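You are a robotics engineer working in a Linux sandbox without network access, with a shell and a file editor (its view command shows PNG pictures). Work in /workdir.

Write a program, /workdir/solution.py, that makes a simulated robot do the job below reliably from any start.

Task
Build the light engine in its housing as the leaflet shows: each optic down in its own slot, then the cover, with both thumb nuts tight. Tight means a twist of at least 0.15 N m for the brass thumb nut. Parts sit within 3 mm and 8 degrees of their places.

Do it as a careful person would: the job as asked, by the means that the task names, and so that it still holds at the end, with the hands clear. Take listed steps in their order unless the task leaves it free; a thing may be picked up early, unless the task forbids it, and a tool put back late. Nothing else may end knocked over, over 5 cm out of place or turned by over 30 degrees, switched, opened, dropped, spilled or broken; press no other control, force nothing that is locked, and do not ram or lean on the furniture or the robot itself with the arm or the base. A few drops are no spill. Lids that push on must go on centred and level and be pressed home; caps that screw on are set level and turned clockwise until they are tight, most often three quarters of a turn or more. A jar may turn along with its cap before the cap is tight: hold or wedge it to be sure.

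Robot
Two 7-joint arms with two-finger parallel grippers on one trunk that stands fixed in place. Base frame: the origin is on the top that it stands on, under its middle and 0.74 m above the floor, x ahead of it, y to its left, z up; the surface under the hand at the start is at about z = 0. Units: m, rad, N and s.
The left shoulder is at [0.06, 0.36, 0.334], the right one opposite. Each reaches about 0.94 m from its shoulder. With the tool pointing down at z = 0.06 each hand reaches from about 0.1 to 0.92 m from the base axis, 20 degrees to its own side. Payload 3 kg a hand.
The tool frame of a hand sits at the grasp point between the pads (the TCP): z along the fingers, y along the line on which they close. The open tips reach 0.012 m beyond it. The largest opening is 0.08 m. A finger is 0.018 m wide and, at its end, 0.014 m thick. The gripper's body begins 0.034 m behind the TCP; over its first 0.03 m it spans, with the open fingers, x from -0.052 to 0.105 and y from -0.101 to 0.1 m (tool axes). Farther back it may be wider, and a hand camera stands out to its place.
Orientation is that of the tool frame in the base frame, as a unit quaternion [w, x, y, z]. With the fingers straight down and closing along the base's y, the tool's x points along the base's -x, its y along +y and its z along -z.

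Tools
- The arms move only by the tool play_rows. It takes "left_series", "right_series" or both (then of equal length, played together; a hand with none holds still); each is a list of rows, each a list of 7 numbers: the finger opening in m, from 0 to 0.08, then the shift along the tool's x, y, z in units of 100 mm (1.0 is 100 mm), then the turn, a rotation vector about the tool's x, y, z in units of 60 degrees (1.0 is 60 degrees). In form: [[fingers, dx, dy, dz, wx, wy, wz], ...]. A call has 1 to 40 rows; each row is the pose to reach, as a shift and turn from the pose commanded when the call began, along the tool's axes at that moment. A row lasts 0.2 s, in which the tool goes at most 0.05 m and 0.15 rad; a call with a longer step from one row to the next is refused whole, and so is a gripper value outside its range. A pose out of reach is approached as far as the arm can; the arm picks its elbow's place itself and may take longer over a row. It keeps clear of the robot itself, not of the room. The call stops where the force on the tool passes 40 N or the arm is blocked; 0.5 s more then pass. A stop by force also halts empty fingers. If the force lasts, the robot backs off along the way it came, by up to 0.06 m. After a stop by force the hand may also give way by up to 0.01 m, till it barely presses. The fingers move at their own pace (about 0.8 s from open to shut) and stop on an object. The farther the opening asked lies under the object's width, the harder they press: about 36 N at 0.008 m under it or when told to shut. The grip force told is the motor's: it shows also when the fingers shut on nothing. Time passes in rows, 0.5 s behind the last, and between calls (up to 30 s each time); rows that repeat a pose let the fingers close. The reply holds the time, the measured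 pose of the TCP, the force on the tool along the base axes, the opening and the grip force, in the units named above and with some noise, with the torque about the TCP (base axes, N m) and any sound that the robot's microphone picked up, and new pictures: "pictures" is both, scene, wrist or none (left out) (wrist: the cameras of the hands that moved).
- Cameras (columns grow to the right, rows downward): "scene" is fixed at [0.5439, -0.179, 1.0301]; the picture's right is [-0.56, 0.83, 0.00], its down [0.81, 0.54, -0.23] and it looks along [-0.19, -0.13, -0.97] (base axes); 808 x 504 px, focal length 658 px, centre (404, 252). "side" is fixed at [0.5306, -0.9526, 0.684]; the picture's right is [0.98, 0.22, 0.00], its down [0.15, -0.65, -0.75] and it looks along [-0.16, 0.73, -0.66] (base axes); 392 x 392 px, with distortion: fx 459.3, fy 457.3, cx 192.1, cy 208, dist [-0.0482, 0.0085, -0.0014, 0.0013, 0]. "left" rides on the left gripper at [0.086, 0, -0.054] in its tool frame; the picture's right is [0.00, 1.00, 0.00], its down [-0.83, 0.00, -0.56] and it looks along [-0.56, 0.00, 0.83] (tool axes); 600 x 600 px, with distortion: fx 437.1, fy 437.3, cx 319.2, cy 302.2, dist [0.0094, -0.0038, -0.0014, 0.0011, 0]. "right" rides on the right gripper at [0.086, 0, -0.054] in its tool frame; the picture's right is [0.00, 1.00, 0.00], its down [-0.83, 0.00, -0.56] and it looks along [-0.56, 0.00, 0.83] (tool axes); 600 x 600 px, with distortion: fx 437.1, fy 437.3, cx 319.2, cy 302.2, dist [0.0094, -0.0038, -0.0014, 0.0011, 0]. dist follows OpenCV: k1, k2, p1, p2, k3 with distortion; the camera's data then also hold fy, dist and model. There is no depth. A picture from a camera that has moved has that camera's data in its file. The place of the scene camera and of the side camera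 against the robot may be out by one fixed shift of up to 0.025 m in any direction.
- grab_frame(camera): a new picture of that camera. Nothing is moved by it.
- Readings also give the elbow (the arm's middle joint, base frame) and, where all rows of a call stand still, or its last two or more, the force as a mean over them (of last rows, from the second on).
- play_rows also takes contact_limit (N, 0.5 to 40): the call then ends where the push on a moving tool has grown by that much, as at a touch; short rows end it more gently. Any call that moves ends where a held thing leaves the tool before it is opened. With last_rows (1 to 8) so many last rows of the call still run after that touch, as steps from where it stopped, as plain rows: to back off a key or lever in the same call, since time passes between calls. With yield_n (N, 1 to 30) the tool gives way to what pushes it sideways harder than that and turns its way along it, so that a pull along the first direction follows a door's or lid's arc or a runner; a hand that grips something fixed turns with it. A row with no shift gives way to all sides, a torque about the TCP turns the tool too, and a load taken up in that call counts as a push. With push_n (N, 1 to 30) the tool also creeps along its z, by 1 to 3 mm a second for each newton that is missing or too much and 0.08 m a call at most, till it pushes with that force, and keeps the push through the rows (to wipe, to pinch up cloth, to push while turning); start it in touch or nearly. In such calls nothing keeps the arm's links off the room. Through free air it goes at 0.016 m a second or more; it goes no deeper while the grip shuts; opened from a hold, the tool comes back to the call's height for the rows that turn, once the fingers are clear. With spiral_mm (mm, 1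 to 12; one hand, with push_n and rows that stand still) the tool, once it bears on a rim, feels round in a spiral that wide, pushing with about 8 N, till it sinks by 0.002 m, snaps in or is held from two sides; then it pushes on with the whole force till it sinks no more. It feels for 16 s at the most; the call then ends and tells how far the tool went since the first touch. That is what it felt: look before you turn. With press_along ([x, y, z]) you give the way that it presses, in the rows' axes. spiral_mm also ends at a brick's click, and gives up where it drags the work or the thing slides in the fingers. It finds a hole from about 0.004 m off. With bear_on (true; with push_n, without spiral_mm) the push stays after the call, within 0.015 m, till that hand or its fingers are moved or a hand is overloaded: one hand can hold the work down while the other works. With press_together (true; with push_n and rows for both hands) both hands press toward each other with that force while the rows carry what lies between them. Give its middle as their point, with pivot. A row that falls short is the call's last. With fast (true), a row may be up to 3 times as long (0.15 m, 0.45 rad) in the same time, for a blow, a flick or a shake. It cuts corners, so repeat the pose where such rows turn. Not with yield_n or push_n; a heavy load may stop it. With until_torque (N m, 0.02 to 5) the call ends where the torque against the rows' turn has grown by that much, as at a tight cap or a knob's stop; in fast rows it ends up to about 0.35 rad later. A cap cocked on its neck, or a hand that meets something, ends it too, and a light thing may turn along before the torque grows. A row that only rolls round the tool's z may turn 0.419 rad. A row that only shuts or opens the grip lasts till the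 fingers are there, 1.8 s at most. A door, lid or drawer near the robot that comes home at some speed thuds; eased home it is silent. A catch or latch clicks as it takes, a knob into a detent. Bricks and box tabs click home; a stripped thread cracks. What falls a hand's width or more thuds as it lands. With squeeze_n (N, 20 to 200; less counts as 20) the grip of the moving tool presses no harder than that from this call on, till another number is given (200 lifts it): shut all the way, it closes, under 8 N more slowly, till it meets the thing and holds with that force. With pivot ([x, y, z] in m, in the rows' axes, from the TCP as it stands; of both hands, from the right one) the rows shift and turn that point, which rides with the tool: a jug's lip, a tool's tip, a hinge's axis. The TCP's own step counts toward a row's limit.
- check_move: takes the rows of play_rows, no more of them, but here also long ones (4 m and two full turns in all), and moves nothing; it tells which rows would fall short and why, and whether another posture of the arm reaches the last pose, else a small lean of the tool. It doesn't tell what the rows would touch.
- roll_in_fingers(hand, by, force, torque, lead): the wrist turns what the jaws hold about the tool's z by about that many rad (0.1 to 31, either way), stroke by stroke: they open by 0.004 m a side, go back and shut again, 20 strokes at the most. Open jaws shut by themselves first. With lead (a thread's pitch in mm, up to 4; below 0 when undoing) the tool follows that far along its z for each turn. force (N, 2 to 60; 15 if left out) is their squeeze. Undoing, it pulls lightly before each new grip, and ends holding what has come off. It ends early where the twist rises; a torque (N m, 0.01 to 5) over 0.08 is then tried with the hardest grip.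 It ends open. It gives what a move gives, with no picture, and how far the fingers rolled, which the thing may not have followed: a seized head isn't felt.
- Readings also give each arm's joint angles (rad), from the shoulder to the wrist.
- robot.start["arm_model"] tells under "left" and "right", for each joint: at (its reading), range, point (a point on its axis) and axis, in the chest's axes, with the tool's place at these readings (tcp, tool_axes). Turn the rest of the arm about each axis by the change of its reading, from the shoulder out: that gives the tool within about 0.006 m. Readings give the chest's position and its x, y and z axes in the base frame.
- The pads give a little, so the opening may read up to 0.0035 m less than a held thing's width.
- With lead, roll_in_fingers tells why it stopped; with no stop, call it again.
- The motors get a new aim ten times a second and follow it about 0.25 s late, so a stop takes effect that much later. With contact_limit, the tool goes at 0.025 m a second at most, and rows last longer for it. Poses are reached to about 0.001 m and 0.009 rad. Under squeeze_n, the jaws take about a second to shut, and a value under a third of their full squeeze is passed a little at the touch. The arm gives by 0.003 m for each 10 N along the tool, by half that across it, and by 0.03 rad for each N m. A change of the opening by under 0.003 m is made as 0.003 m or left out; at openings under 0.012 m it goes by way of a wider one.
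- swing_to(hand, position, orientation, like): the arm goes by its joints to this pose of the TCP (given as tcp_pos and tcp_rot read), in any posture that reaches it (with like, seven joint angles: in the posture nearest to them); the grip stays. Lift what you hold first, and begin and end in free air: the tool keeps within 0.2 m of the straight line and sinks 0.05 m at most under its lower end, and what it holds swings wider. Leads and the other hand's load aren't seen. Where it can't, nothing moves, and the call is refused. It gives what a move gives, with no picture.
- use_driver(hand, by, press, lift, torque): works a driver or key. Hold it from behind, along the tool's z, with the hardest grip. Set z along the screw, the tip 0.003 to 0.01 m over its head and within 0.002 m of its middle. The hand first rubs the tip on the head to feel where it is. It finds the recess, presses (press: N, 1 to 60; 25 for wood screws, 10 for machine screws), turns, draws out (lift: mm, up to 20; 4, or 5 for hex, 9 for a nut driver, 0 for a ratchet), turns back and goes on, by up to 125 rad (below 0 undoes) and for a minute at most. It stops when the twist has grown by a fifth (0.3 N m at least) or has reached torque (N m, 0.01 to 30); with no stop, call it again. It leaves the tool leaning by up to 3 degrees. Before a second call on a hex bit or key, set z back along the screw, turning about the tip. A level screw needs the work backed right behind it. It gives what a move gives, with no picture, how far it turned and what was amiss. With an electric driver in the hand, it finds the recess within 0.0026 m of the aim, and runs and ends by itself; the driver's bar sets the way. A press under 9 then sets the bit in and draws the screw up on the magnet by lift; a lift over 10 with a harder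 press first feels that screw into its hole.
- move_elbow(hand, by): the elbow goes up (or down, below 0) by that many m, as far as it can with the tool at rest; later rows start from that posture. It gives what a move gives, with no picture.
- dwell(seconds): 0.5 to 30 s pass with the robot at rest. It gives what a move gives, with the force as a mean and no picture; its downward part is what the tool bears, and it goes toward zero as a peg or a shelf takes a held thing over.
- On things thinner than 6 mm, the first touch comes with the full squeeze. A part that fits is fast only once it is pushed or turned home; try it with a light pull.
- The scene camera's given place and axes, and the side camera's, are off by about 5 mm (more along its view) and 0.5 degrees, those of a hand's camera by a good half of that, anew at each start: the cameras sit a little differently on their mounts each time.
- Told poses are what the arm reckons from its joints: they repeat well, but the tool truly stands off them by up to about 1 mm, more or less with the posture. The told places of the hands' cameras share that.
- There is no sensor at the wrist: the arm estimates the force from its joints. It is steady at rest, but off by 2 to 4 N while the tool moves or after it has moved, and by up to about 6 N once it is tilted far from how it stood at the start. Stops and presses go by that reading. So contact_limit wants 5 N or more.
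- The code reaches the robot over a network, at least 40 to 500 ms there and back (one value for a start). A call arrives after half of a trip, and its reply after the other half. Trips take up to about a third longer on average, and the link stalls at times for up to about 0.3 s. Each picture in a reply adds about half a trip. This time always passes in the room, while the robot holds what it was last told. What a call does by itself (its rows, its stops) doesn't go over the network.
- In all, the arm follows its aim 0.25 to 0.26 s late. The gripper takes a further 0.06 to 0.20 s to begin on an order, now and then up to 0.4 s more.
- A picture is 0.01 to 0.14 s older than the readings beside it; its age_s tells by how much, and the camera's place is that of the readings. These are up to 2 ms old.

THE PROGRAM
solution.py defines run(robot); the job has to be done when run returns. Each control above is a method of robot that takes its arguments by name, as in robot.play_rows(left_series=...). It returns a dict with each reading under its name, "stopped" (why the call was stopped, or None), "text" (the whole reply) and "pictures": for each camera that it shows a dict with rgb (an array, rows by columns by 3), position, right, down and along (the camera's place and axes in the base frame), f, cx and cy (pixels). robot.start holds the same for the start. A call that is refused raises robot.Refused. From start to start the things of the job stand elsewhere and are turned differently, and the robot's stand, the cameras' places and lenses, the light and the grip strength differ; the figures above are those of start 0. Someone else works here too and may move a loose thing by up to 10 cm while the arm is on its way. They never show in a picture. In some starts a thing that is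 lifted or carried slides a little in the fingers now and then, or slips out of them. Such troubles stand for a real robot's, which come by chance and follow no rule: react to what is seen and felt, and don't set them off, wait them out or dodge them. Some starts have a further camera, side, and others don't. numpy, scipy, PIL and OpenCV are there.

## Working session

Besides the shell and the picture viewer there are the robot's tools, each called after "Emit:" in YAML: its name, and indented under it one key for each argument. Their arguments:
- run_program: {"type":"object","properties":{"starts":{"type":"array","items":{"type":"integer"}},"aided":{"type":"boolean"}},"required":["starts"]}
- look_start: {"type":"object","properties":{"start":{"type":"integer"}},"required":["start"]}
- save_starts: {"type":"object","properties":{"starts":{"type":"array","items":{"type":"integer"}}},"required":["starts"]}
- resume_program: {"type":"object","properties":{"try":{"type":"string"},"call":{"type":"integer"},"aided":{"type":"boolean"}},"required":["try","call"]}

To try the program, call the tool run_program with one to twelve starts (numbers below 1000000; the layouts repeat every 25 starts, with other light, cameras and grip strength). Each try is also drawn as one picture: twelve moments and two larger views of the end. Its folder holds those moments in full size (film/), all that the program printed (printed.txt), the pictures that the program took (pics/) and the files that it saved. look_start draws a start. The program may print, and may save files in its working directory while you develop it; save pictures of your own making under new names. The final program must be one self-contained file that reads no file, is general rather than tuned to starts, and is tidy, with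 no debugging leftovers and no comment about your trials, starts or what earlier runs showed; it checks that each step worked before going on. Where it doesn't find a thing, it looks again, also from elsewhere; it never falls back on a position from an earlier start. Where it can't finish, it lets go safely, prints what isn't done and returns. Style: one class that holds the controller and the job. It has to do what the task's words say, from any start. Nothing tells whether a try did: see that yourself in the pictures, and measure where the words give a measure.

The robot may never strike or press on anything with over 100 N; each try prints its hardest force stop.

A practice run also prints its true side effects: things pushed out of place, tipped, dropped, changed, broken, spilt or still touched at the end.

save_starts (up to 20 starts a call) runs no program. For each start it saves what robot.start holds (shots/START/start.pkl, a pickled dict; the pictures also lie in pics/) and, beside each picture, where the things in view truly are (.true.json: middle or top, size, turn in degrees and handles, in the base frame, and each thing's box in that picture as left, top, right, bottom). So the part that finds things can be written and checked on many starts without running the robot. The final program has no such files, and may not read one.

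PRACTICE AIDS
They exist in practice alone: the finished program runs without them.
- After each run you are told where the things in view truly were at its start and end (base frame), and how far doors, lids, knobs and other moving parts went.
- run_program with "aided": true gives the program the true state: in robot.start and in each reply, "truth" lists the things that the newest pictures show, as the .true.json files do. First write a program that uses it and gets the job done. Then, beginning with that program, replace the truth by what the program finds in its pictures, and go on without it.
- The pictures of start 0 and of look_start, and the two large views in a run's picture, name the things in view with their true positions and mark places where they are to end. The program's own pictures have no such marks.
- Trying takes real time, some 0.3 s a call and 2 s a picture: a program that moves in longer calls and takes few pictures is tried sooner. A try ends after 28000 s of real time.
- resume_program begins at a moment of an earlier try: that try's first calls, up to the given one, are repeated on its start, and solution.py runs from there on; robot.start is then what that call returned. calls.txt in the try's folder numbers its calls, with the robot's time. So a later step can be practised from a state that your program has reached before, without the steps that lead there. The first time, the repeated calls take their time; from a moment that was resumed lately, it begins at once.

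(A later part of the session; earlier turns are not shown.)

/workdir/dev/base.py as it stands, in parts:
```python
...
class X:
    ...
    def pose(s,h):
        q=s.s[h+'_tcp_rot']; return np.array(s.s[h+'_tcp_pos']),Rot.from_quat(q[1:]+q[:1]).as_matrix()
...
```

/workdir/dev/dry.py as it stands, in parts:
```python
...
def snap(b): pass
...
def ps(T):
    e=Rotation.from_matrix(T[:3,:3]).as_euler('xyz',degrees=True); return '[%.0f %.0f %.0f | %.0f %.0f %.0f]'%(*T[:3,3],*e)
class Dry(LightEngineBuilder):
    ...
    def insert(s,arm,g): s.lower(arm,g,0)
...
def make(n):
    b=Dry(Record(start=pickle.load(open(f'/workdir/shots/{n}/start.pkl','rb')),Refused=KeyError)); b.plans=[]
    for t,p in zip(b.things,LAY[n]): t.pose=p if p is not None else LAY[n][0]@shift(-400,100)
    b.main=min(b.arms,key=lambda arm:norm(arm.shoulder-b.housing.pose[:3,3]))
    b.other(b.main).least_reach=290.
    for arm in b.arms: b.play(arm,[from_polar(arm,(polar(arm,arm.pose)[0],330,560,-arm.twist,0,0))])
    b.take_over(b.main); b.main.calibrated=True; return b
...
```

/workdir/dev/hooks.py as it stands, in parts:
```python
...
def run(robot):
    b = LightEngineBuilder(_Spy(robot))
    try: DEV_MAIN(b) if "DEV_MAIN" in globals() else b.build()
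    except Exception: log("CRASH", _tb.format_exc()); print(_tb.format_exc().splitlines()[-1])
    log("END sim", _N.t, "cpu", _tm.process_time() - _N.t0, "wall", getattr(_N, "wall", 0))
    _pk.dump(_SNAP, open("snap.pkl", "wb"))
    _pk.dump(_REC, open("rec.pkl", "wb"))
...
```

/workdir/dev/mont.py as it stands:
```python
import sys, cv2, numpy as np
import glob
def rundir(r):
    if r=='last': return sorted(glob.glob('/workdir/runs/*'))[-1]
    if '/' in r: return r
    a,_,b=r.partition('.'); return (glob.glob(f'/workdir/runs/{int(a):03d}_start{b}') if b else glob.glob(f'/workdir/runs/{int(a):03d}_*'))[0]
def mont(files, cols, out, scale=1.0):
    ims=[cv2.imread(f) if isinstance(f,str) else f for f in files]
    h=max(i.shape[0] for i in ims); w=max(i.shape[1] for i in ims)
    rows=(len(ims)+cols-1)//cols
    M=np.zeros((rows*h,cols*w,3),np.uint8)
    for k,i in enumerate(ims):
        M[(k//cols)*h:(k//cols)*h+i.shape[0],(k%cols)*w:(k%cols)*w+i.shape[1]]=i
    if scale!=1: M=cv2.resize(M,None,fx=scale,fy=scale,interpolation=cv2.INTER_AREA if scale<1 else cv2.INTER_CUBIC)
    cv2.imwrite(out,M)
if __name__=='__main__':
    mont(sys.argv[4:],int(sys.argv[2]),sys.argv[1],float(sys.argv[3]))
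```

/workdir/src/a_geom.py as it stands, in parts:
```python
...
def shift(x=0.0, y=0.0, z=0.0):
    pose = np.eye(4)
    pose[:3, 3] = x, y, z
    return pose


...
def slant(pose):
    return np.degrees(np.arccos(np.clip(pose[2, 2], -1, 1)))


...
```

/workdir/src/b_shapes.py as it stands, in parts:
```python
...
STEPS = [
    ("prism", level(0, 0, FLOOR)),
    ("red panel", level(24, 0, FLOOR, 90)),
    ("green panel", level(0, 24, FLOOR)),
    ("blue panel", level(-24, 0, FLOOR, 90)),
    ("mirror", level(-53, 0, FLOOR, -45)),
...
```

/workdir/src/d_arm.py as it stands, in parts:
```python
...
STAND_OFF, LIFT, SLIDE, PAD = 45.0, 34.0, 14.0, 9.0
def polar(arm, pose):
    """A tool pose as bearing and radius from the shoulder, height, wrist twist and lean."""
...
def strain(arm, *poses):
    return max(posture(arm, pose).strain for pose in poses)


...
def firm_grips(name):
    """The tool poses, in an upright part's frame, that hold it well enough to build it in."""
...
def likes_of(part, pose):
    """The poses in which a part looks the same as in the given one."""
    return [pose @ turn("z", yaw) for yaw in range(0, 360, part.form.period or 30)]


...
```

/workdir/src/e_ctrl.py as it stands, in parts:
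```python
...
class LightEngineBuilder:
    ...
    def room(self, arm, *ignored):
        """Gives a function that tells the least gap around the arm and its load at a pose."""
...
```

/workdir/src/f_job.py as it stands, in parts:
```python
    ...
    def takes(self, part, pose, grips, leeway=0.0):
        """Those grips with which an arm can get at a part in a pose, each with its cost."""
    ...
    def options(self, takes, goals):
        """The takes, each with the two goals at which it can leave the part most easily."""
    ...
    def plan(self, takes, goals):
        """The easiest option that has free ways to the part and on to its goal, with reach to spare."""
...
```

```bash
cd /workdir && cat src/d_arm.py; cat dev/dry5.py; cat dev/hooks.py; cat dev/lg.sh
```

```text
# ---------------------------------------------------------------- arms

STAND_OFF, LIFT, SLIDE, PAD = 45.0, 34.0, 14.0, 9.0


def polar(arm, pose):
    """A tool pose as bearing and radius from the shoulder, height, wrist twist and lean."""
    x, y = pose[:2, 3] - arm.shoulder[:2]
    bearing = np.degrees(np.arctan2(y, x))
    local = turn("z", -bearing) @ pose @ DOWN
    lean = unit(np.array([-local[1, 2], local[0, 2], 0])) * slant(local)
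    twist = (yaw_of(nudge([0, 0, 0, *-lean]) @ local) - arm.twist + 180) % 360 - 180
    return np.array([bearing, np.hypot(x, y), pose[2, 3], twist, *lean[:2]])


def from_polar(arm, place):
    bearing, radius, height, twist, *lean = place
    return (level(*arm.shoulder[:2], 0, bearing) @ nudge([radius, 0, height, *lean, 0])
            @ turn("z", twist + arm.twist) @ DOWN)


def arc(arm, start, goal):
    """Poses between two polar places, two for each row of a move."""
    change = goal - start
    length = norm([np.radians(change[0]) * max(start[1], goal[1]), *change[1:3]])
    leaning = np.radians(norm(start[4:]) + norm(goal[4:]))
    spin = abs(change[0] + change[3]) + norm(change[4:]) + abs(change[0]) * leaning
    count = 2 * int(np.ceil(max(length / 44, spin / 8)))
    return [from_polar(arm, start + change * (index + 1) / count) for index in range(count)]


def posture(arm, pose):
    """Where wrist and elbow are for a tool pose, with the elbow up.

    The strain is 0 for a pose in easy reach and rises to 1 where a joint is at its end.
    """
    axis = pose[:3, 2]
    top = pose[:3, 3] - 207 * axis
    ahead = forearm = unit((top - arm.shoulder) * (1, 1, 0))
    for _ in range(3):
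        heading = forearm + .7 * ahead
        offset = unit(heading - (heading @ axis) * axis)
        wrist = top - 88 * offset
        stretch, along = norm(wrist - arm.shoulder), unit(wrist - arm.shoulder)
        up = unit((0, 0, 1) - along[2] * along)
        run = min((327 ** 2 - 393 ** 2 + stretch ** 2) / (2 * stretch), 327)
        rise = np.sqrt(max(327 ** 2 - run ** 2, 0))
        dip = np.arctan2(rise, stretch - run) + np.radians(12)
        forearm = np.cos(dip) * along - np.sin(dip) * up
    bend = np.degrees(np.arctan2(forearm @ offset, forearm @ axis))
    twist = np.degrees(np.arctan2(-offset @ pose[:3, 1], -offset @ pose[:3, 0]))
    strain = max(0, (236 - stretch) / 18, (stretch - 660) / 45, (-15 - bend) / 15,
                 (arm.least_reach - min(stretch, norm(pose[:2, 3] - arm.shoulder[:2]))) / 18,
                 (abs((twist - arm.twist + 180) % 360 - 180) - 125) / 30)
    return Record(wrist=wrist, elbow=arm.shoulder + run * along + rise * up, strain=strain)


def unrolled(joints):
    """Joint angles for much the same posture without a roll of the upper arm."""
    first, second, roll, *others = joints
    return [first + roll, float(second * np.cos(roll)), 0.0, *others]


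def strain(arm, *poses):
    return max(posture(arm, pose).strain for pose in poses)


def limb(start, end, radius):
    along = unit(end - start)
    across = unit(np.cross(along, (.01, .02, 1)))
    frame = shift(*(start + end) / 2)
    frame[:3, :3] = np.transpose([along, across, np.cross(along, across)])
    return frame[None], np.array([[norm(end - start) / 2 + .7 * radius, radius, radius]])


def link_boxes(arm, pose, elbow=None):
    """The links of an arm; unless it is given, the elbow is taken to be up."""
    joints = posture(arm, pose)
    elbow = joints.elbow if elbow is None else elbow
    return joined([limb(*carry(pose, [(0, 0, -165), (0, 0, -250)]), 65),
                   limb(joints.wrist, elbow, 75), limb(elbow, arm.shoulder, 75)])


def arm_boxes(arm, pose, gap, elbow):
    return joined([boxes_of(hand_shape(gap), pose), link_boxes(arm, pose, elbow)])


def effort(arm, tool, gap, gap_at, leeway=0.0):
    """How awkward it is for an arm to take or leave something at a pose."""
    worst = strain(arm, tool, tool @ shift(z=-STAND_OFF), shift(z=LIFT) @ tool)
    if worst >= 1:
        return np.inf
    free = leeway + min(gap_at(tool @ shift(z=-back), gap) for back in (0, 20))
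    return 20 * worst + 25 / free if free > .9 else np.inf


def route(arm, start, goal, gap_at):
    """A free way that rises, swings round the shoulder and sinks to the goal.

    Low ways that rise and sink straight are tried first, then ever wider detours.
    """
    limits = [(end, gap_at(end) - 1) for end in (start, goal)]
    strained = max(1, strain(arm, start) + .2)

    def free(pose, margin):
        needed = min(gap + .2 * norm((pose - end)[:2, 3]) + .1 * angle(pose, end) for end, gap in limits)
        return strain(arm, pose) < strained and gap_at(pose) >= min(needed, margin)

    def passable(here, there, margin):
        poses = arc(arm, here, there)[::-1]
        return all(free(pose, margin) for first in (0, 2, 1, 3) for pose in poses[first::4])

    ends = np.array([polar(arm, start), polar(arm, goal)])
    dice, reached = np.random.default_rng(0), ([], [])
    for scatter, height in product(np.arange(0, 1.2, .1) ** .5, (0, 100, 125, 160, 220, 320, 440)):
        margin = 10 - 5 * scatter
        tops = ends + scatter * (dice.standard_normal((2, 6)) * (9, 70, 0, 0, 0, 0)
                                 + dice.uniform(0, .5, (2, 6)) * (ends[::-1] - ends))
        tops[:, 2] = np.maximum(ends[:, 2], height)
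        for side, top in enumerate(tops):
            if not passable(ends[side], top, margin):
                continue
            reached[side].append(top)
            for other in sorted(reached[1 - side][::-1], key=lambda place: abs(place[2] - top[2]))[:3]:
                if passable(top, other, margin):
                    stops = [ends[0], *((other, top) if side else (top, other)), ends[1]]
                    legs = [arc(arm, *pair) for pair in zip(stops, stops[1:])]
                    return [pose for leg in legs for pose in leg[1::2] + leg[-1:]] or [goal]
    return None


def around(pose):
    """One-pose legs a little to each side of a pose."""
    return [[shift(x, y, -3) @ pose] for x, y in ((6, 0), (0, 6), (-6, 0), (0, -6))]


def camera_pose(target, heading, tilt, range_):
    """The tool pose that puts the target in the middle of the hand's picture."""
    return level(*target, heading) @ DOWN @ turn("y", tilt) @ inv(
        shift(*carry(HAND_CAMERA, (0, 0, range_))))


def above_table(tool, gap):
    return slant(tool @ DOWN) < 66 and lowest(*boxes_of(hand_shape(gap), tool)) > .9


def clear_of(form, pose, tool, gap):
    return clearance(boxes_of(hand_shape(gap + 2), tool), boxes_of(form, pose)) > .9


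@lru_cache(maxsize=None)
def firm_grips(name):
    """The tool poses, in an upright part's frame, that hold it well enough to build it in."""
    kind, grips = KINDS[name], []
    for hold, sign, tilt in product(kind.pinches, (1, -1), (0,) if name == "nut" else range(-30, 31, 15)):
        yaw = np.degrees(np.arctan2(-sign * hold.axis[0], sign * hold.axis[1]))
        for rise in range(5):
            tool = level(*hold.point, yaw) @ shift(z=rise) @ DOWN @ turn("y", tilt)
            if name == "nut" or clear_of(kind.shape, np.eye(4), tool, hold.width):
                cost = hold.cost + abs(tilt) / 2
                grips.append(Record(pose=tool, width=hold.width, least=hold.width, cost=cost))
                break
    return grips


def face_pairs(form, pose):
    """Opposite faces of a shape's solids that the pads can meet, squarely or held level."""
    yaws = range(0, 1 if form.period else 90, 15)
    for yaw, (piece, core), axis in product(yaws, zip(form.solids, form.cores), range(3)):
        like = pose @ turn("z", yaw)
        frame, half = like @ piece.frame, core.copy()
        if axis < 2 and core[0] < piece.half[0]:
            half[axis], half[1 - axis] = piece.half[axis], .01
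        normal = frame[:3, axis]
        if piece.half.min() > 1.5 and half[axis] < 36 and abs(normal[2]) < .7:
            aslant = half[axis] > 8 and .06 < abs(normal[2]) < .42
            for closing in (normal, unit(normal * (1, 1, 0))) if aslant else (normal,):
                yield Record(pose=like, middle=frame[:3, 3], spans=(frame[:3, :3] * half).T,
                             axis=axis, closing=closing)


def bites(faces, tool, shifts):
    """For each shift of a tool pose, how far the lesser of the pads reaches onto its face."""
    pad, edges = tool[:3, [0, 2]].T * PAD, np.delete(faces.spans, faces.axis, axis=0)
    sides = np.vstack([pad, edges])
    ways = unit(np.cross(sides, faces.closing)).T
    reach = np.abs(sides @ ways).sum(axis=0) - np.abs(faces.spans[faces.axis] @ ways)
    return np.min(reach - np.abs((carry(tool, (0, 0, 12 - PAD)) + shifts - faces.middle) @ ways), axis=-1)


def loose_grips(form, pose):
    """The tool poses, in a shape's frame, that catch enough of it as it lies to shift it."""
    grips, heights = [], np.arange(45, -10, -.25)
    for faces, tilt in product(face_pairs(form, pose), (0, 15, -15, 28, -28, 43, -43, 50, -50, 60, -60)):
        up = unit((0, 0, 1) - faces.closing * faces.closing[2])
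        side, tool = np.cross(up, faces.closing), shift(*faces.middle)
        tool[:3, :3] = np.transpose([side, faces.closing, -up])
        tool = tool @ turn("y", tilt)
        least = 2 * norm(faces.spans[faces.axis])
        width = np.ceil(2 * np.abs(faces.spans @ faces.closing).sum() - .1)
        unease = slant(tool @ DOWN) / 2 + abs(width - least) + 5 * (least < 9)
        for offset in range(-35, 36, 5):
            shifts = offset * side + heights[:, None] * up
            reached = bites(faces, tool, shifts)
            for bite in (3.7, 6, 11):
                moved = shift(*shifts[np.argmax(reached >= bite)]) @ tool
                if reached.max() >= bite and clear_of(form, faces.pose, moved, width):
                    lever = norm((carry(moved, (0, 0, PAD)) - carry(pose, form.middle))[:2])
                    cost = (60 + 2 * lever) / bite + unease
                    grips += [Record(pose=inv(pose) @ way, width=width, least=least, cost=cost)
                              for way in (moved, moved @ turn("z", 180)) if above_table(way, width + 6)]
    return sorted(grips, key=lambda grip: grip.cost)


def rough_grips(form, pose):
    """The tool poses, in a shape's frame, that close round whatever sticks up; it may turn in them."""
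    grid = np.array(list(product(np.linspace(-1, 1, 13), repeat=3)))
    points = np.concatenate([carry(frame, grid * half) for frame, half in zip(*boxes_of(form, pose))])
    for yaw, tilt, offset in product(range(0, 360, 15), (0, 25, -25), range(-16, 17, 8)):
        tool = level(*carry(pose, form.middle), yaw) @ DOWN @ turn("y", tilt) @ shift(x=offset)
        slab = carry(inv(tool), points)
        slab = slab[np.abs(slab[:, 0]) < PAD + 1]
        for bite in (6, 10, 15) if len(slab) and np.ptp(slab[:, 0]) > PAD else ():
            caught = slab[slab[:, 2] < slab[:, 2].min() + bite + 1]
            low, high = caught[:, 1].min(), caught[:, 1].max()
            skew = caught[caught[:, 1] < low + 1].mean(axis=0) - caught[caught[:, 1] > high - 1].mean(axis=0)
            moved = tool @ shift(0, (low + high) / 2, slab[:, 2].min() + bite - 12)
            width = np.ceil(high - low + 2)
            if width < 72 and above_table(moved, width + 6) and clear_of(form, pose, moved, width):
                yield Record(pose=inv(pose) @ moved, width=width, least=4,
                             cost=30 + 120 / bite + 2 * norm(skew[::2]) + abs(offset) + abs(tilt) / 2)


def likes_of(part, pose):
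    """The poses in which a part looks the same as in the given one."""
    return [pose @ turn("z", yaw) for yaw in range(0, 360, part.form.period or 30)]


def sits_at(part, pose, place):
    """Tells whether a part in a pose is as good as at a place."""
    off = norm(carry(pose, part.form.middle) - carry(place, part.form.middle))
    if not part.form.period:
        return off < 2.5 and slant(inv(place) @ pose) < 6
    return off < 2.5 and min(angle(pose, like) for like in likes_of(part, place)) < 6


# planner on a snapshot: dry5.py RUN.START call name
import sys; sys.path.insert(0,'/workdir/dev')
from dry import *
from mont import rundir
S=pickle.loads(pickle.load(open(rundir(sys.argv[1])+'/snap.pkl','rb'))[int(sys.argv[2])]); b=make(int(sys.argv[1].split('.')[1])%25)
for t,o in zip(b.things,S['things']):
    t.pose,t.holder=o.pose,o.holder
    if o.place is not None: t.place=next(p for n,p in STEPS if np.allclose(p,o.place))
part=next(p for p in b.parts if p.name==sys.argv[3] and p.place is None and p.holder is None); t=time.time()
for _ in range(6):
    if part.place is None: b.advance(part,next(p for n,p in b.undone() if n==part.name))
for nm,pl,lg in b.plans: print(lg,pl.grip.least)
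print([l for l in L if l[0]=='takes'],time.time()-t)


# ---- development hooks
import pickle as _pk, time as _tm, traceback as _tb
_REC = []; _N = Record(calls=0, pic=0, t=0.0, t0=_tm.process_time(), truth=None)
_LOG = open("log.txt", "w")
def _f(a):
    if isinstance(a, (float, np.floating)): return "%.2f" % a
    if isinstance(a, np.ndarray): return ps(a) if a.shape == (4, 4) else "[" + " ".join("%.2f" % x for x in a.ravel()) + "]"
    return str(a)
def log(*a):
    _LOG.write("%d %s\n" % (_N.calls, " ".join(map(_f, a)))); _LOG.flush()
def ps(T):
    e = Rotation.from_matrix(T[:3, :3]).as_euler('xyz', degrees=True); return '[%.2f %.2f %.2f | %.2f %.2f %.2f]' % (*T[:3, 3], *e)
def _slim(v):
    return Record(**{k: x for k, x in vars(v).items() if k not in ("image", "mask")})
_fit0, _detect0, _view0 = fit, detect, LightEngineBuilder.view_of
def _name(form):
    for n, k in KINDS.items():
        if k.shape is form: return n
    return "housing" if form is HOUSING else "leaflet" if form is LEAFLET else "rack"
def fit(views, form, pose, slack, covered):
    r = _fit0(views, form, pose, slack, covered)
    _REC.append(Record(op="fit", call=views[-1].call if views else -1, name=_name(form), views=[_slim(v) for v in views], form=form if _name(form) == "rack" else None, pose=pose, slack=slack, covered=tuple(c.astype(np.float32) for c in covered), out=r.pose, support=r.support, count=r.count))
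    return r
def detect(view, form, centre, radius, covered, *a):
    r = _detect0(view, form, centre, radius, covered, *a)
    _REC.append(Record(op="detect", call=view.call, name=_name(form), views=[_slim(view)], form=form if _name(form) == "rack" else None, centre=centre, radius=radius, covered=tuple(c.astype(np.float32) for c in covered), args=a, out=r))
    return r
def _view(self, picture, arm=None):
    v = _view0(self, picture, arm); v.call = _N.calls; v.sum = int(v.image.astype(np.int64).sum()); v.tool = arm.pose if arm else None
    return v
LightEngineBuilder.view_of = _view
class _Spy:
    def __init__(s, r): s.r = r; s.start = r.start; s.Refused = r.Refused
    def __getattr__(s, n):
        def call(**k):
            _N.calls += 1
            try: r = getattr(s.r, n)(**k)
            except s.r.Refused as e:
                log("REFUSED", n, str(e)[:200]); raise
            if r.get("stopped"): log("STOP", "touch" if "as much as was asked" in r["stopped"] else r["stopped"])
            if n == "check_move" and "short" in r["text"]: log("short", r["text"][r["text"].find("("):][:120])
            if n == "roll_in_fingers": log("roll", r["fingers rolled"], r["strokes"], r.get("heard", ""), [l for l in r["text"].splitlines() if "leant" in l or "so far" in l])
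            elif n != "check_move" and n != "grab_frame" and not (n == "move_elbow" and "leant" not in r["text"]):
                x = {a: b for a, b in r.items() if a not in s.start and "mean" not in a and "so far" not in a and "allow" not in a and "stopped in" not in a}
                if x: log("extra", x)
            _N.t = r.get("time", _N.t); _N.truth = r.get("truth") or _N.truth
            return r
        return call
_SNAP = {}
def snap(b):
    forms = [t.form for t in b.things]
    for t in b.things: t.form = None
    _SNAP[_N.calls] = _pk.dumps({k: v for k, v in vars(b).items() if k not in ("robot", "failures", "beyond") and not callable(v)})
    for t, f in zip(b.things, forms): t.form = f
def restore(b, blob):
    import zlib, base64
    vars(b).update(_pk.loads(zlib.decompress(base64.b85decode(blob))))
    for t in b.things: t.form = KINDS[t.name].shape if t.name in KINDS else {"housing": HOUSING, "rack": RACK, "leaflet": LEAFLET}[t.name]
    b.note(b.robot.dwell(seconds=.5))
def run(robot):
    b = LightEngineBuilder(_Spy(robot))
    try: DEV_MAIN(b) if "DEV_MAIN" in globals() else b.build()
    except Exception: log("CRASH", _tb.format_exc()); print(_tb.format_exc().splitlines()[-1])
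    log("END sim", _N.t, "cpu", _tm.process_time() - _N.t0, "wall", getattr(_N, "wall", 0))
    _pk.dump(_SNAP, open("snap.pkl", "wb"))
    _pk.dump(_REC, open("rec.pkl", "wb"))
_found0 = LightEngineBuilder.put_found
def _found(self, part, pose):
    _found0(self, part, pose); m = carry(part.pose, part.form.middle)
    c = [(norm(1000 * np.array(t["centre"]) - m), t.get("tilt", 0)) for t in _N.truth or [] if part.name.split()[0] in t["name"] and "centre" in t]
    log("found", part.name, "slant %.0f" % slant(part.pose), carry(inv(self.housing.pose), m), "holder" * (part.holder is not None), "placed" * (part.place is not None), "truth %.1f %s" % min(c) if c else "")
LightEngineBuilder.put_found = _found
#!/bin/bash
# lg.sh run.start regex [from] [to]
d=$(python3 -c "import sys; sys.path.insert(0,'/workdir/dev'); from mont import rundir; print(rundir('$1'))")
grep -E "^[0-9]+ ($2)" $d/log.txt | grep -v "can.: .row 1.}" | awk -v a=${3:-0} -v b=${4:-99999} '$1>=a && $1<=b' | sed -E 's/-?\b0\.00\b/0/g' | cut -c1-${W:-170}
```

```bash
cd /workdir && cat dev/dry.py; cat dev/dry2.sh dev/dry4.sh; W=150 dev/lg.sh 37.14 "STEP|SETBACK|found|STOP s|extra|END|REFUSED|CRASH|option|takes|short|unroll|unwind|elbow" 300 480 | head -50
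```

```text
# kinematic dry run of the planner on the saved layouts
import sys,glob,pickle,time,os
os.environ['OMP_NUM_THREADS']='1'
L=[]
def log(*a): L.append(a)
def snap(b): pass
class _N: t=0
exec(''.join(l for f in sorted(glob.glob('/workdir/src/[a-z]_*.py')) for l in open(f)))
np.set_printoptions(precision=1,suppress=True,linewidth=170)
def ps(T):
    e=Rotation.from_matrix(T[:3,:3]).as_euler('xyz',degrees=True); return '[%.0f %.0f %.0f | %.0f %.0f %.0f]'%(*T[:3,3],*e)
class Dry(LightEngineBuilder):
    rows=0
    def play(s,arm,poses,**k):
        arm.pose=poses[-1]; arm.elbow=posture(arm,arm.pose).elbow; arm.opening=arm.gap or s.w; s.rows+=len(poses)+4; return True
    def in_reach(s,arm,*a): return all(a)
    def look(s,arm): return None
    def approach(s,plan): plan.arm.gap=80.; s.play(plan.arm,plan.way)
    def move(s,plan,leave): s.w=plan.grip.width; plan.final=leave==s.build_in; s.plans.append((plan.part.name,plan,L[-1])); return super().move(plan,leave)
    def lose(s,p,*g): p.pose=g[0]; p.holder=p.place=None
    def sight_place(s,arm,g): return g
    def insert(s,arm,g): s.lower(arm,g,0)
    def tighten(s,*a): return True
    def look_at(s,*a): return None
    def check_seat(s,*a): return True
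    def unwind(s,a): pass
    def swing(s,*a): pass
    def calibrate(s,a): a.calibrated=True
LAY=pickle.load(open('/workdir/dev/layouts.pkl','rb'))
def make(n):
    b=Dry(Record(start=pickle.load(open(f'/workdir/shots/{n}/start.pkl','rb')),Refused=KeyError)); b.plans=[]
    for t,p in zip(b.things,LAY[n]): t.pose=p if p is not None else LAY[n][0]@shift(-400,100)
    b.main=min(b.arms,key=lambda arm:norm(arm.shoulder-b.housing.pose[:3,3]))
    b.other(b.main).least_reach=290.
    for arm in b.arms: b.play(arm,[from_polar(arm,(polar(arm,arm.pose)[0],330,560,-arm.twist,0,0))])
    b.take_over(b.main); b.main.calibrated=True; return b
if __name__=='__main__':
    sel=[STEPS[int(i)] for i in sys.argv[2].split(',')] if len(sys.argv)>2 else STEPS
    for n in eval(sys.argv[1]):
        b=make(n); t=time.time(); out=[]
        for step in STEPS:
            name,place=step; part=next(p for p in b.parts if p.name==name and p.place is None); k=len(b.plans)
            if any(step is x for x in sel):
                try:
                    for _ in range(6):
                        if part.place is None: b.advance(part,place)
                    if part.place is None: raise RuntimeError('loop')
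                except RuntimeError as e: out.append('FAIL:'+name)
            if part.place is None: part.place=place; part.holder=None; part.pose=b.housing.pose@place; b.active.load=None
            for nm,pl,lg in b.plans[k:]:
                if not pl.final or lg[3]>45 or pl.arm is not b.main: out.append('%s%s%s:%.0f'%(nm[:5],'' if pl.final else '>','' if pl.arm is b.main else '*',lg[3]))
        print(n,'%.0fs'%(time.time()-t),*out,flush=True)
#!/bin/bash
cd /workdir; export OMP_NUM_THREADS=1 OPENBLAS_NUM_THREADS=1
timeout 560 python3 dev/dry.py "list($1)[0::2]" $2 > /tmp/a.txt 2>&1 &  timeout 560 python3 dev/dry.py "list($1)[1::2]" $2 > /tmp/b.txt 2>&1; wait; sort -n /tmp/a.txt /tmp/b.txt
#!/bin/bash
cd /workdir; export OMP_NUM_THREADS=1 OPENBLAS_NUM_THREADS=1
timeout 560 python3 dev/dry3.py "list($1)[0::2]" $2 > /tmp/a.txt 2>&1 &  timeout 560 python3 dev/dry3.py "list($1)[1::2]" $2 > /tmp/b.txt 2>&1; wait; sort -n /tmp/a.txt /tmp/b.txt
314 STEP mirror
316 option right mirror 25.89 [0 -3.00 29.00 | -180.00 0 -90.00] 42 [-1, 551, 38, -32, 0, 0] [13, 319, 41, 32, 0, 0]
333 STEP mirror
333 unwind [-0.822, -0.368, 1.21, 2.843, 0.503, 0.681, -0.621] [-33.01 108.21 -20.72]
333 elbow right [-0.822, -0.368, 1.21, 2.843, 0.503, 0.681, -0.621] 115.01 [-200.05 -190.10 639.49]
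339 option right mirror 20.12 [0 0 29.00 | -180.00 0 -90.00] 42 [-9, 542, 38, -25, 0, 0] [19, 379, 41, -63, 0, 0]
358 STEP relay lens
358 takes relay lens 0 516
358 takes pink splitter 0 560
360 option right pink splitter 10.89 [0 0 39.00 | 180.00 0 -90.00] 42.00 [-4, 461, 48, -30, 0, 0] [27, 474, 39, -42, 0, 0]
381 found pink splitter slant 0 [30.46 179.84 19.32]   
381 takes relay lens 0 516
381 takes ultraviolet filter 0 581
383 option right ultraviolet filter 10.38 [0 0 38.75 | 180.00 0 -90.00] 36.00 [-2, 523, 48, -31, 0, 0] [10, 514, 39, -25, 0, 0]
404 found ultraviolet filter slant 0 [180.43 150.14 19.38]   
404 takes relay lens 0 520
404 takes lens array 0 585
406 option right lens array 24.75 [0 0 39.25 | 180.00 -28.00 -90.00] 36.00 [-11, 482, 48, -22, -11, 26] [67, 259, 39, -22, -11, 26]
428 found lens array slant 0 [-211.01 -29.18 19.39]   
428 takes relay lens 0 519
428 takes converter 0 630
430 short (row 26: the arm would meet the robot's body; short by 0.106 m and 0.0 rad; no clear posture reaches the last pose from 
432 short (row 30: the arm would meet the robot's body; short by 0.011 m and 0.0 rad; another posture of the arm reaches the last 
434 short (row 28: the arm would meet the robot's body; short by 0.003 m and 0.0 rad; another posture of the arm reaches the last 
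436 short (row 28: the arm would meet the robot's body; short by 0.003 m and 0.0 rad; another posture of the arm reaches the last 
438 option right converter 10.59 [0 0 38.75 | 180.00 0 -90.00] 36.00 [-8, 572, 48, -26, 0, 0] [19, 536, 39, -34, 0, 0]
469 found converter slant 0 [118.02 210.62 19.33]   
469 takes relay lens 0 519
469 takes lens array 0 489
471 short (row 24: the arm would meet the robot's body; short by 0.102 m and 0.0 rad; no clear posture reaches the last pose from 
473 short (row 25: the arm would meet the robot's body; short by 0.021 m and 0.0 rad; no clear posture reaches the last pose from 
475 short (row 25: the arm would meet the robot's body; short by 0.003 m and 0.0 rad; another posture of the arm reaches the last 
477 short (row 24: the arm would meet the robot's body; short by 0.004 m and 0.0 rad; no clear posture reaches the last pose from 
479 short (row 23: the arm would meet the robot's body; short by 0.004 m and 0.0 rad; no clear posture reaches the last pose from 
```

```bash
cd /workdir && cat > dev/dry6.py <<'EOF'
# snapshot with arms: from dry6 import *; b=load('37.14',358)
import sys; sys.path.insert(0,'/workdir/dev')
from dry import *
from mont import rundir
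def load(run,call):
    S=pickle.loads(pickle.load(open(rundir(run)+'/snap.pkl','rb'))[call]); b=make(int(run.split('.')[1])%25)
    for t,o in zip(b.things,S['things']):
        t.pose,t.holder,t.guesses=o.pose,o.holder,o.guesses
        if o.holder is not None: t.holder=t.home
        if o.place is not None: t.place=next(p for n,p in STEPS if np.allclose(p,o.place))
    for a,o in zip(b.arms,S['arms']): vars(a).update(vars(o))
    b.main=b.arms[S['main'].side=='right']; b.active=b.arms[S['active'].side=='right']
    return b
def snaps(run): return list(pickle.load(open(rundir(run)+'/snap.pkl','rb')))
EOF
cat > /tmp/a.py <<'EOF'
import sys; sys.path.insert(0,'/workdir/dev')
from dry6 import *
b=load('37.14',358)
part=next(p for p in b.parts if p.name=='relay lens'); place=next(p for n,p in STEPS if n=='relay lens')
goals=likes_of(part,b.housing.pose@place)
for a in b.arms: print(a.side,polar(a,a.pose),a.joints,a.calibrated)
print(ps(b.housing.pose), ps(inv(b.housing.pose)@part.pose), slant(part.pose))
tk=list(b.takes(part,part.pose,firm_grips(part.name))); print(len(tk),len(firm_grips(part.name)))
op=sorted(b.options(tk,goals),key=lambda o:o.cost); print(len(op))
for o in op[:10]: print(o.arm.side,round(o.cost,1),ps(o.grip.pose),polar(o.arm,o.tool),polar(o.arm,o.goal@o.grip.pose))
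print(len(list(b.takes(part,goals[0],firm_grips(part.name)))))
arm=b.main; g=b.room(arm,part,*b.arms)
for grip in firm_grips(part.name):
    t=goals[0]@grip.pose; s=part.pose@grip.pose
    print(ps(grip.pose),grip.width,'take %.2f %.2f'%(strain(arm,s),g(s,grip.width+6)),'goal %.2f %.2f %.2f'%(strain(arm,t,t@shift(z=-STAND_OFF),shift(z=LIFT)@t),g(t,grip.width+6),g(t@shift(z=-20),grip.width+6)))
print(b.plan(tk,goals))
EOF
python3 /tmp/a.py
```

```text
left [-29.9 329.9 559.9  45.1  -0.1  -0.1] [0.859, -0.681, -0.206, 2.096, -0.127, 1.712, 0.161] True
right [ 18.8 379.9 128.   -3.7  -6.7   7.4] [-0.164, -0.024, 0.52, 2.7, -0.178, 0.604, -0.541] True
[333 -250 -0 | 0 0 -45] [250 58 10 | -0 -0 -34] 0.0
42 60
0
0
[0 0 29 | 180 30 90] 28 take 0.66 5.11 goal 0.91 -3.06 3.74
[0 0 29 | 180 15 90] 28 take 0.71 6.08 goal 1.04 0.08 6.44
[0 0 29 | 180 0 90] 28 take 0.82 8.00 goal 1.30 0.67 6.28
[0 0 29 | 180 -15 90] 28 take 1.11 6.08 goal 1.67 -0.73 6.34
[0 0 29 | 180 -30 90] 28 take 1.63 1.37 goal 1.70 -4.38 0.47
[0 0 29 | -180 30 -90] 28 take 0.16 5.11 goal 1.70 -4.38 0.47
[0 0 29 | -180 15 -90] 28 take 0.00 6.08 goal 0.84 -0.73 6.34
[0 0 29 | -180 0 -90] 28 take 0.00 8.00 goal 0.00 0.67 6.28
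[0 0 29 | -180 -15 -90] 28 take 0.00 6.08 goal 0.00 0.08 6.44
[0 0 29 | -180 -30 -90] 28 take 0.00 5.11 goal 0.00 -3.06 3.74
[0 -3 29 | 180 30 90] 28 take 0.66 5.11 goal 0.91 -2.12 5.70
[0 -3 29 | 180 15 90] 28 take 0.71 6.08 goal 1.04 0.08 6.28
[0 -3 29 | 180 0 90] 28 take 0.82 8.00 goal 1.31 0.67 6.28
[0 -3 29 | 180 -15 90] 28 take 1.12 6.46 goal 1.65 -0.72 4.57
[0 -3 29 | 180 -30 90] 28 take 1.62 2.21 goal 1.82 -4.38 -2.12
[0 -3 29 | -180 30 -90] 28 take 0.16 5.11 goal 1.82 -4.38 -2.12
[0 -3 29 | -180 15 -90] 28 take 0.00 6.46 goal 0.97 -0.72 4.57
[0 -3 29 | -180 0 -90] 28 take 0.00 8.00 goal 0.00 0.67 6.28
[0 -3 29 | -180 -15 -90] 28 take 0.00 6.08 goal 0.00 0.08 6.28
[0 -3 29 | -180 -30 -90] 28 take 0.00 5.11 goal 0.00 -2.12 5.70
[0 3 29 | 180 30 90] 28 take 0.66 5.11 goal 0.91 -1.80 1.78
[0 3 29 | 180 15 90] 28 take 0.71 6.46 goal 1.03 0.67 4.57
[0 3 29 | 180 0 90] 28 take 0.81 8.00 goal 1.29 0.68 6.28
[0 3 29 | 180 -15 90] 28 take 1.10 6.08 goal 1.69 -0.73 6.32
[0 3 29 | 180 -30 90] 28 take 1.64 1.37 goal 1.58 -4.38 2.07
[0 3 29 | -180 30 -90] 28 take 0.15 5.11 goal 1.58 -4.38 2.07
[0 3 29 | -180 15 -90] 28 take 0.00 6.08 goal 0.71 -0.73 6.32
[0 3 29 | -180 0 -90] 28 take 0.00 8.00 goal 0.00 0.68 6.28
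[0 3 29 | -180 -15 -90] 28 take 0.00 6.46 goal 0.00 0.67 4.57
[0 3 29 | -180 -30 -90] 28 take 0.00 5.11 goal 0.00 -1.80 1.78
[0 0 30 | 180 30 180] 6 take 1.11 -0.26 goal 1.18 -2.71 0.38
[0 0 30 | 180 15 180] 6 take 0.52 3.50 goal 0.34 -1.30 2.76
[0 0 30 | 180 0 180] 6 take 0.00 3.50 goal 0.00 -1.00 0.68
[0 0 30 | 180 -15 180] 6 take 0.00 3.50 goal 0.00 -3.70 -1.04
[0 0 30 | 180 -30 180] 6 take 0.00 -0.26 goal 0.00 -6.69 -3.12
[0 0 30 | 180 30 -0] 6 take 0.00 -0.26 goal 0.00 -6.69 -3.12
[0 0 30 | 180 15 -0] 6 take 0.00 3.50 goal 0.00 -3.70 -1.04
[0 0 30 | 180 0 -0] 6 take 0.00 3.50 goal 0.00 -1.00 0.68
[0 0 30 | 180 -15 -0] 6 take 0.00 3.50 goal 0.00 -1.30 2.76
[0 0 30 | 180 -30 -0] 6 take 0.00 -0.26 goal 0.00 -7.98 1.94
[-3 0 30 | 180 30 180] 6 take 1.12 -0.26 goal 1.19 -1.66 -0.66
[-3 0 30 | 180 15 180] 6 take 0.53 3.50 goal 0.36 0.82 4.48
[-3 0 30 | 180 0 180] 6 take 0.00 3.50 goal 0.00 -1.00 2.80
[-3 0 30 | 180 -15 180] 6 take 0.00 3.50 goal 0.00 -3.14 1.04
[-3 0 30 | 180 -30 180] 6 take 0.00 -0.26 goal 0.00 -5.32 -1.34
[-3 0 30 | 180 30 -0] 6 take 0.00 -0.26 goal 0.00 -5.32 -1.34
[-3 0 30 | 180 15 -0] 6 take 0.00 3.50 goal 0.00 -3.14 1.04
[-3 0 30 | 180 0 -0] 6 take 0.00 3.50 goal 0.00 -1.00 2.80
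[-3 0 30 | 180 -15 -0] 6 take 0.00 3.50 goal 0.00 0.82 4.48
[-3 0 30 | 180 -30 -0] 6 take 0.00 -0.26 goal 0.00 -6.48 -0.66
[3 0 30 | 180 30 180] 6 take 1.10 -0.26 goal 1.16 -3.12 0.53
[3 0 30 | 180 15 180] 6 take 0.51 3.50 goal 0.32 -3.12 2.01
[3 0 30 | 180 0 180] 6 take 0.00 3.50 goal 0.00 -1.44 0.00
[3 0 30 | 180 -15 180] 6 take 0.00 3.50 goal 0.00 -3.70 -2.60
[3 0 30 | 180 -30 180] 6 take 0.00 -0.26 goal 0.00 -6.69 -3.12
[3 0 30 | 180 30 -0] 6 take 0.00 -0.26 goal 0.00 -6.69 -3.12
[3 0 30 | 180 15 -0] 6 take 0.00 3.50 goal 0.00 -3.70 -2.60
[3 0 30 | 180 0 -0] 6 take 0.00 3.50 goal 0.00 -1.44 0.00
[3 0 30 | 180 -15 -0] 6 take 0.00 3.50 goal 0.00 -3.12 2.01
[3 0 30 | 180 -30 -0] 6 take 0.00 -0.26 goal 0.00 -9.48 3.54
None
```

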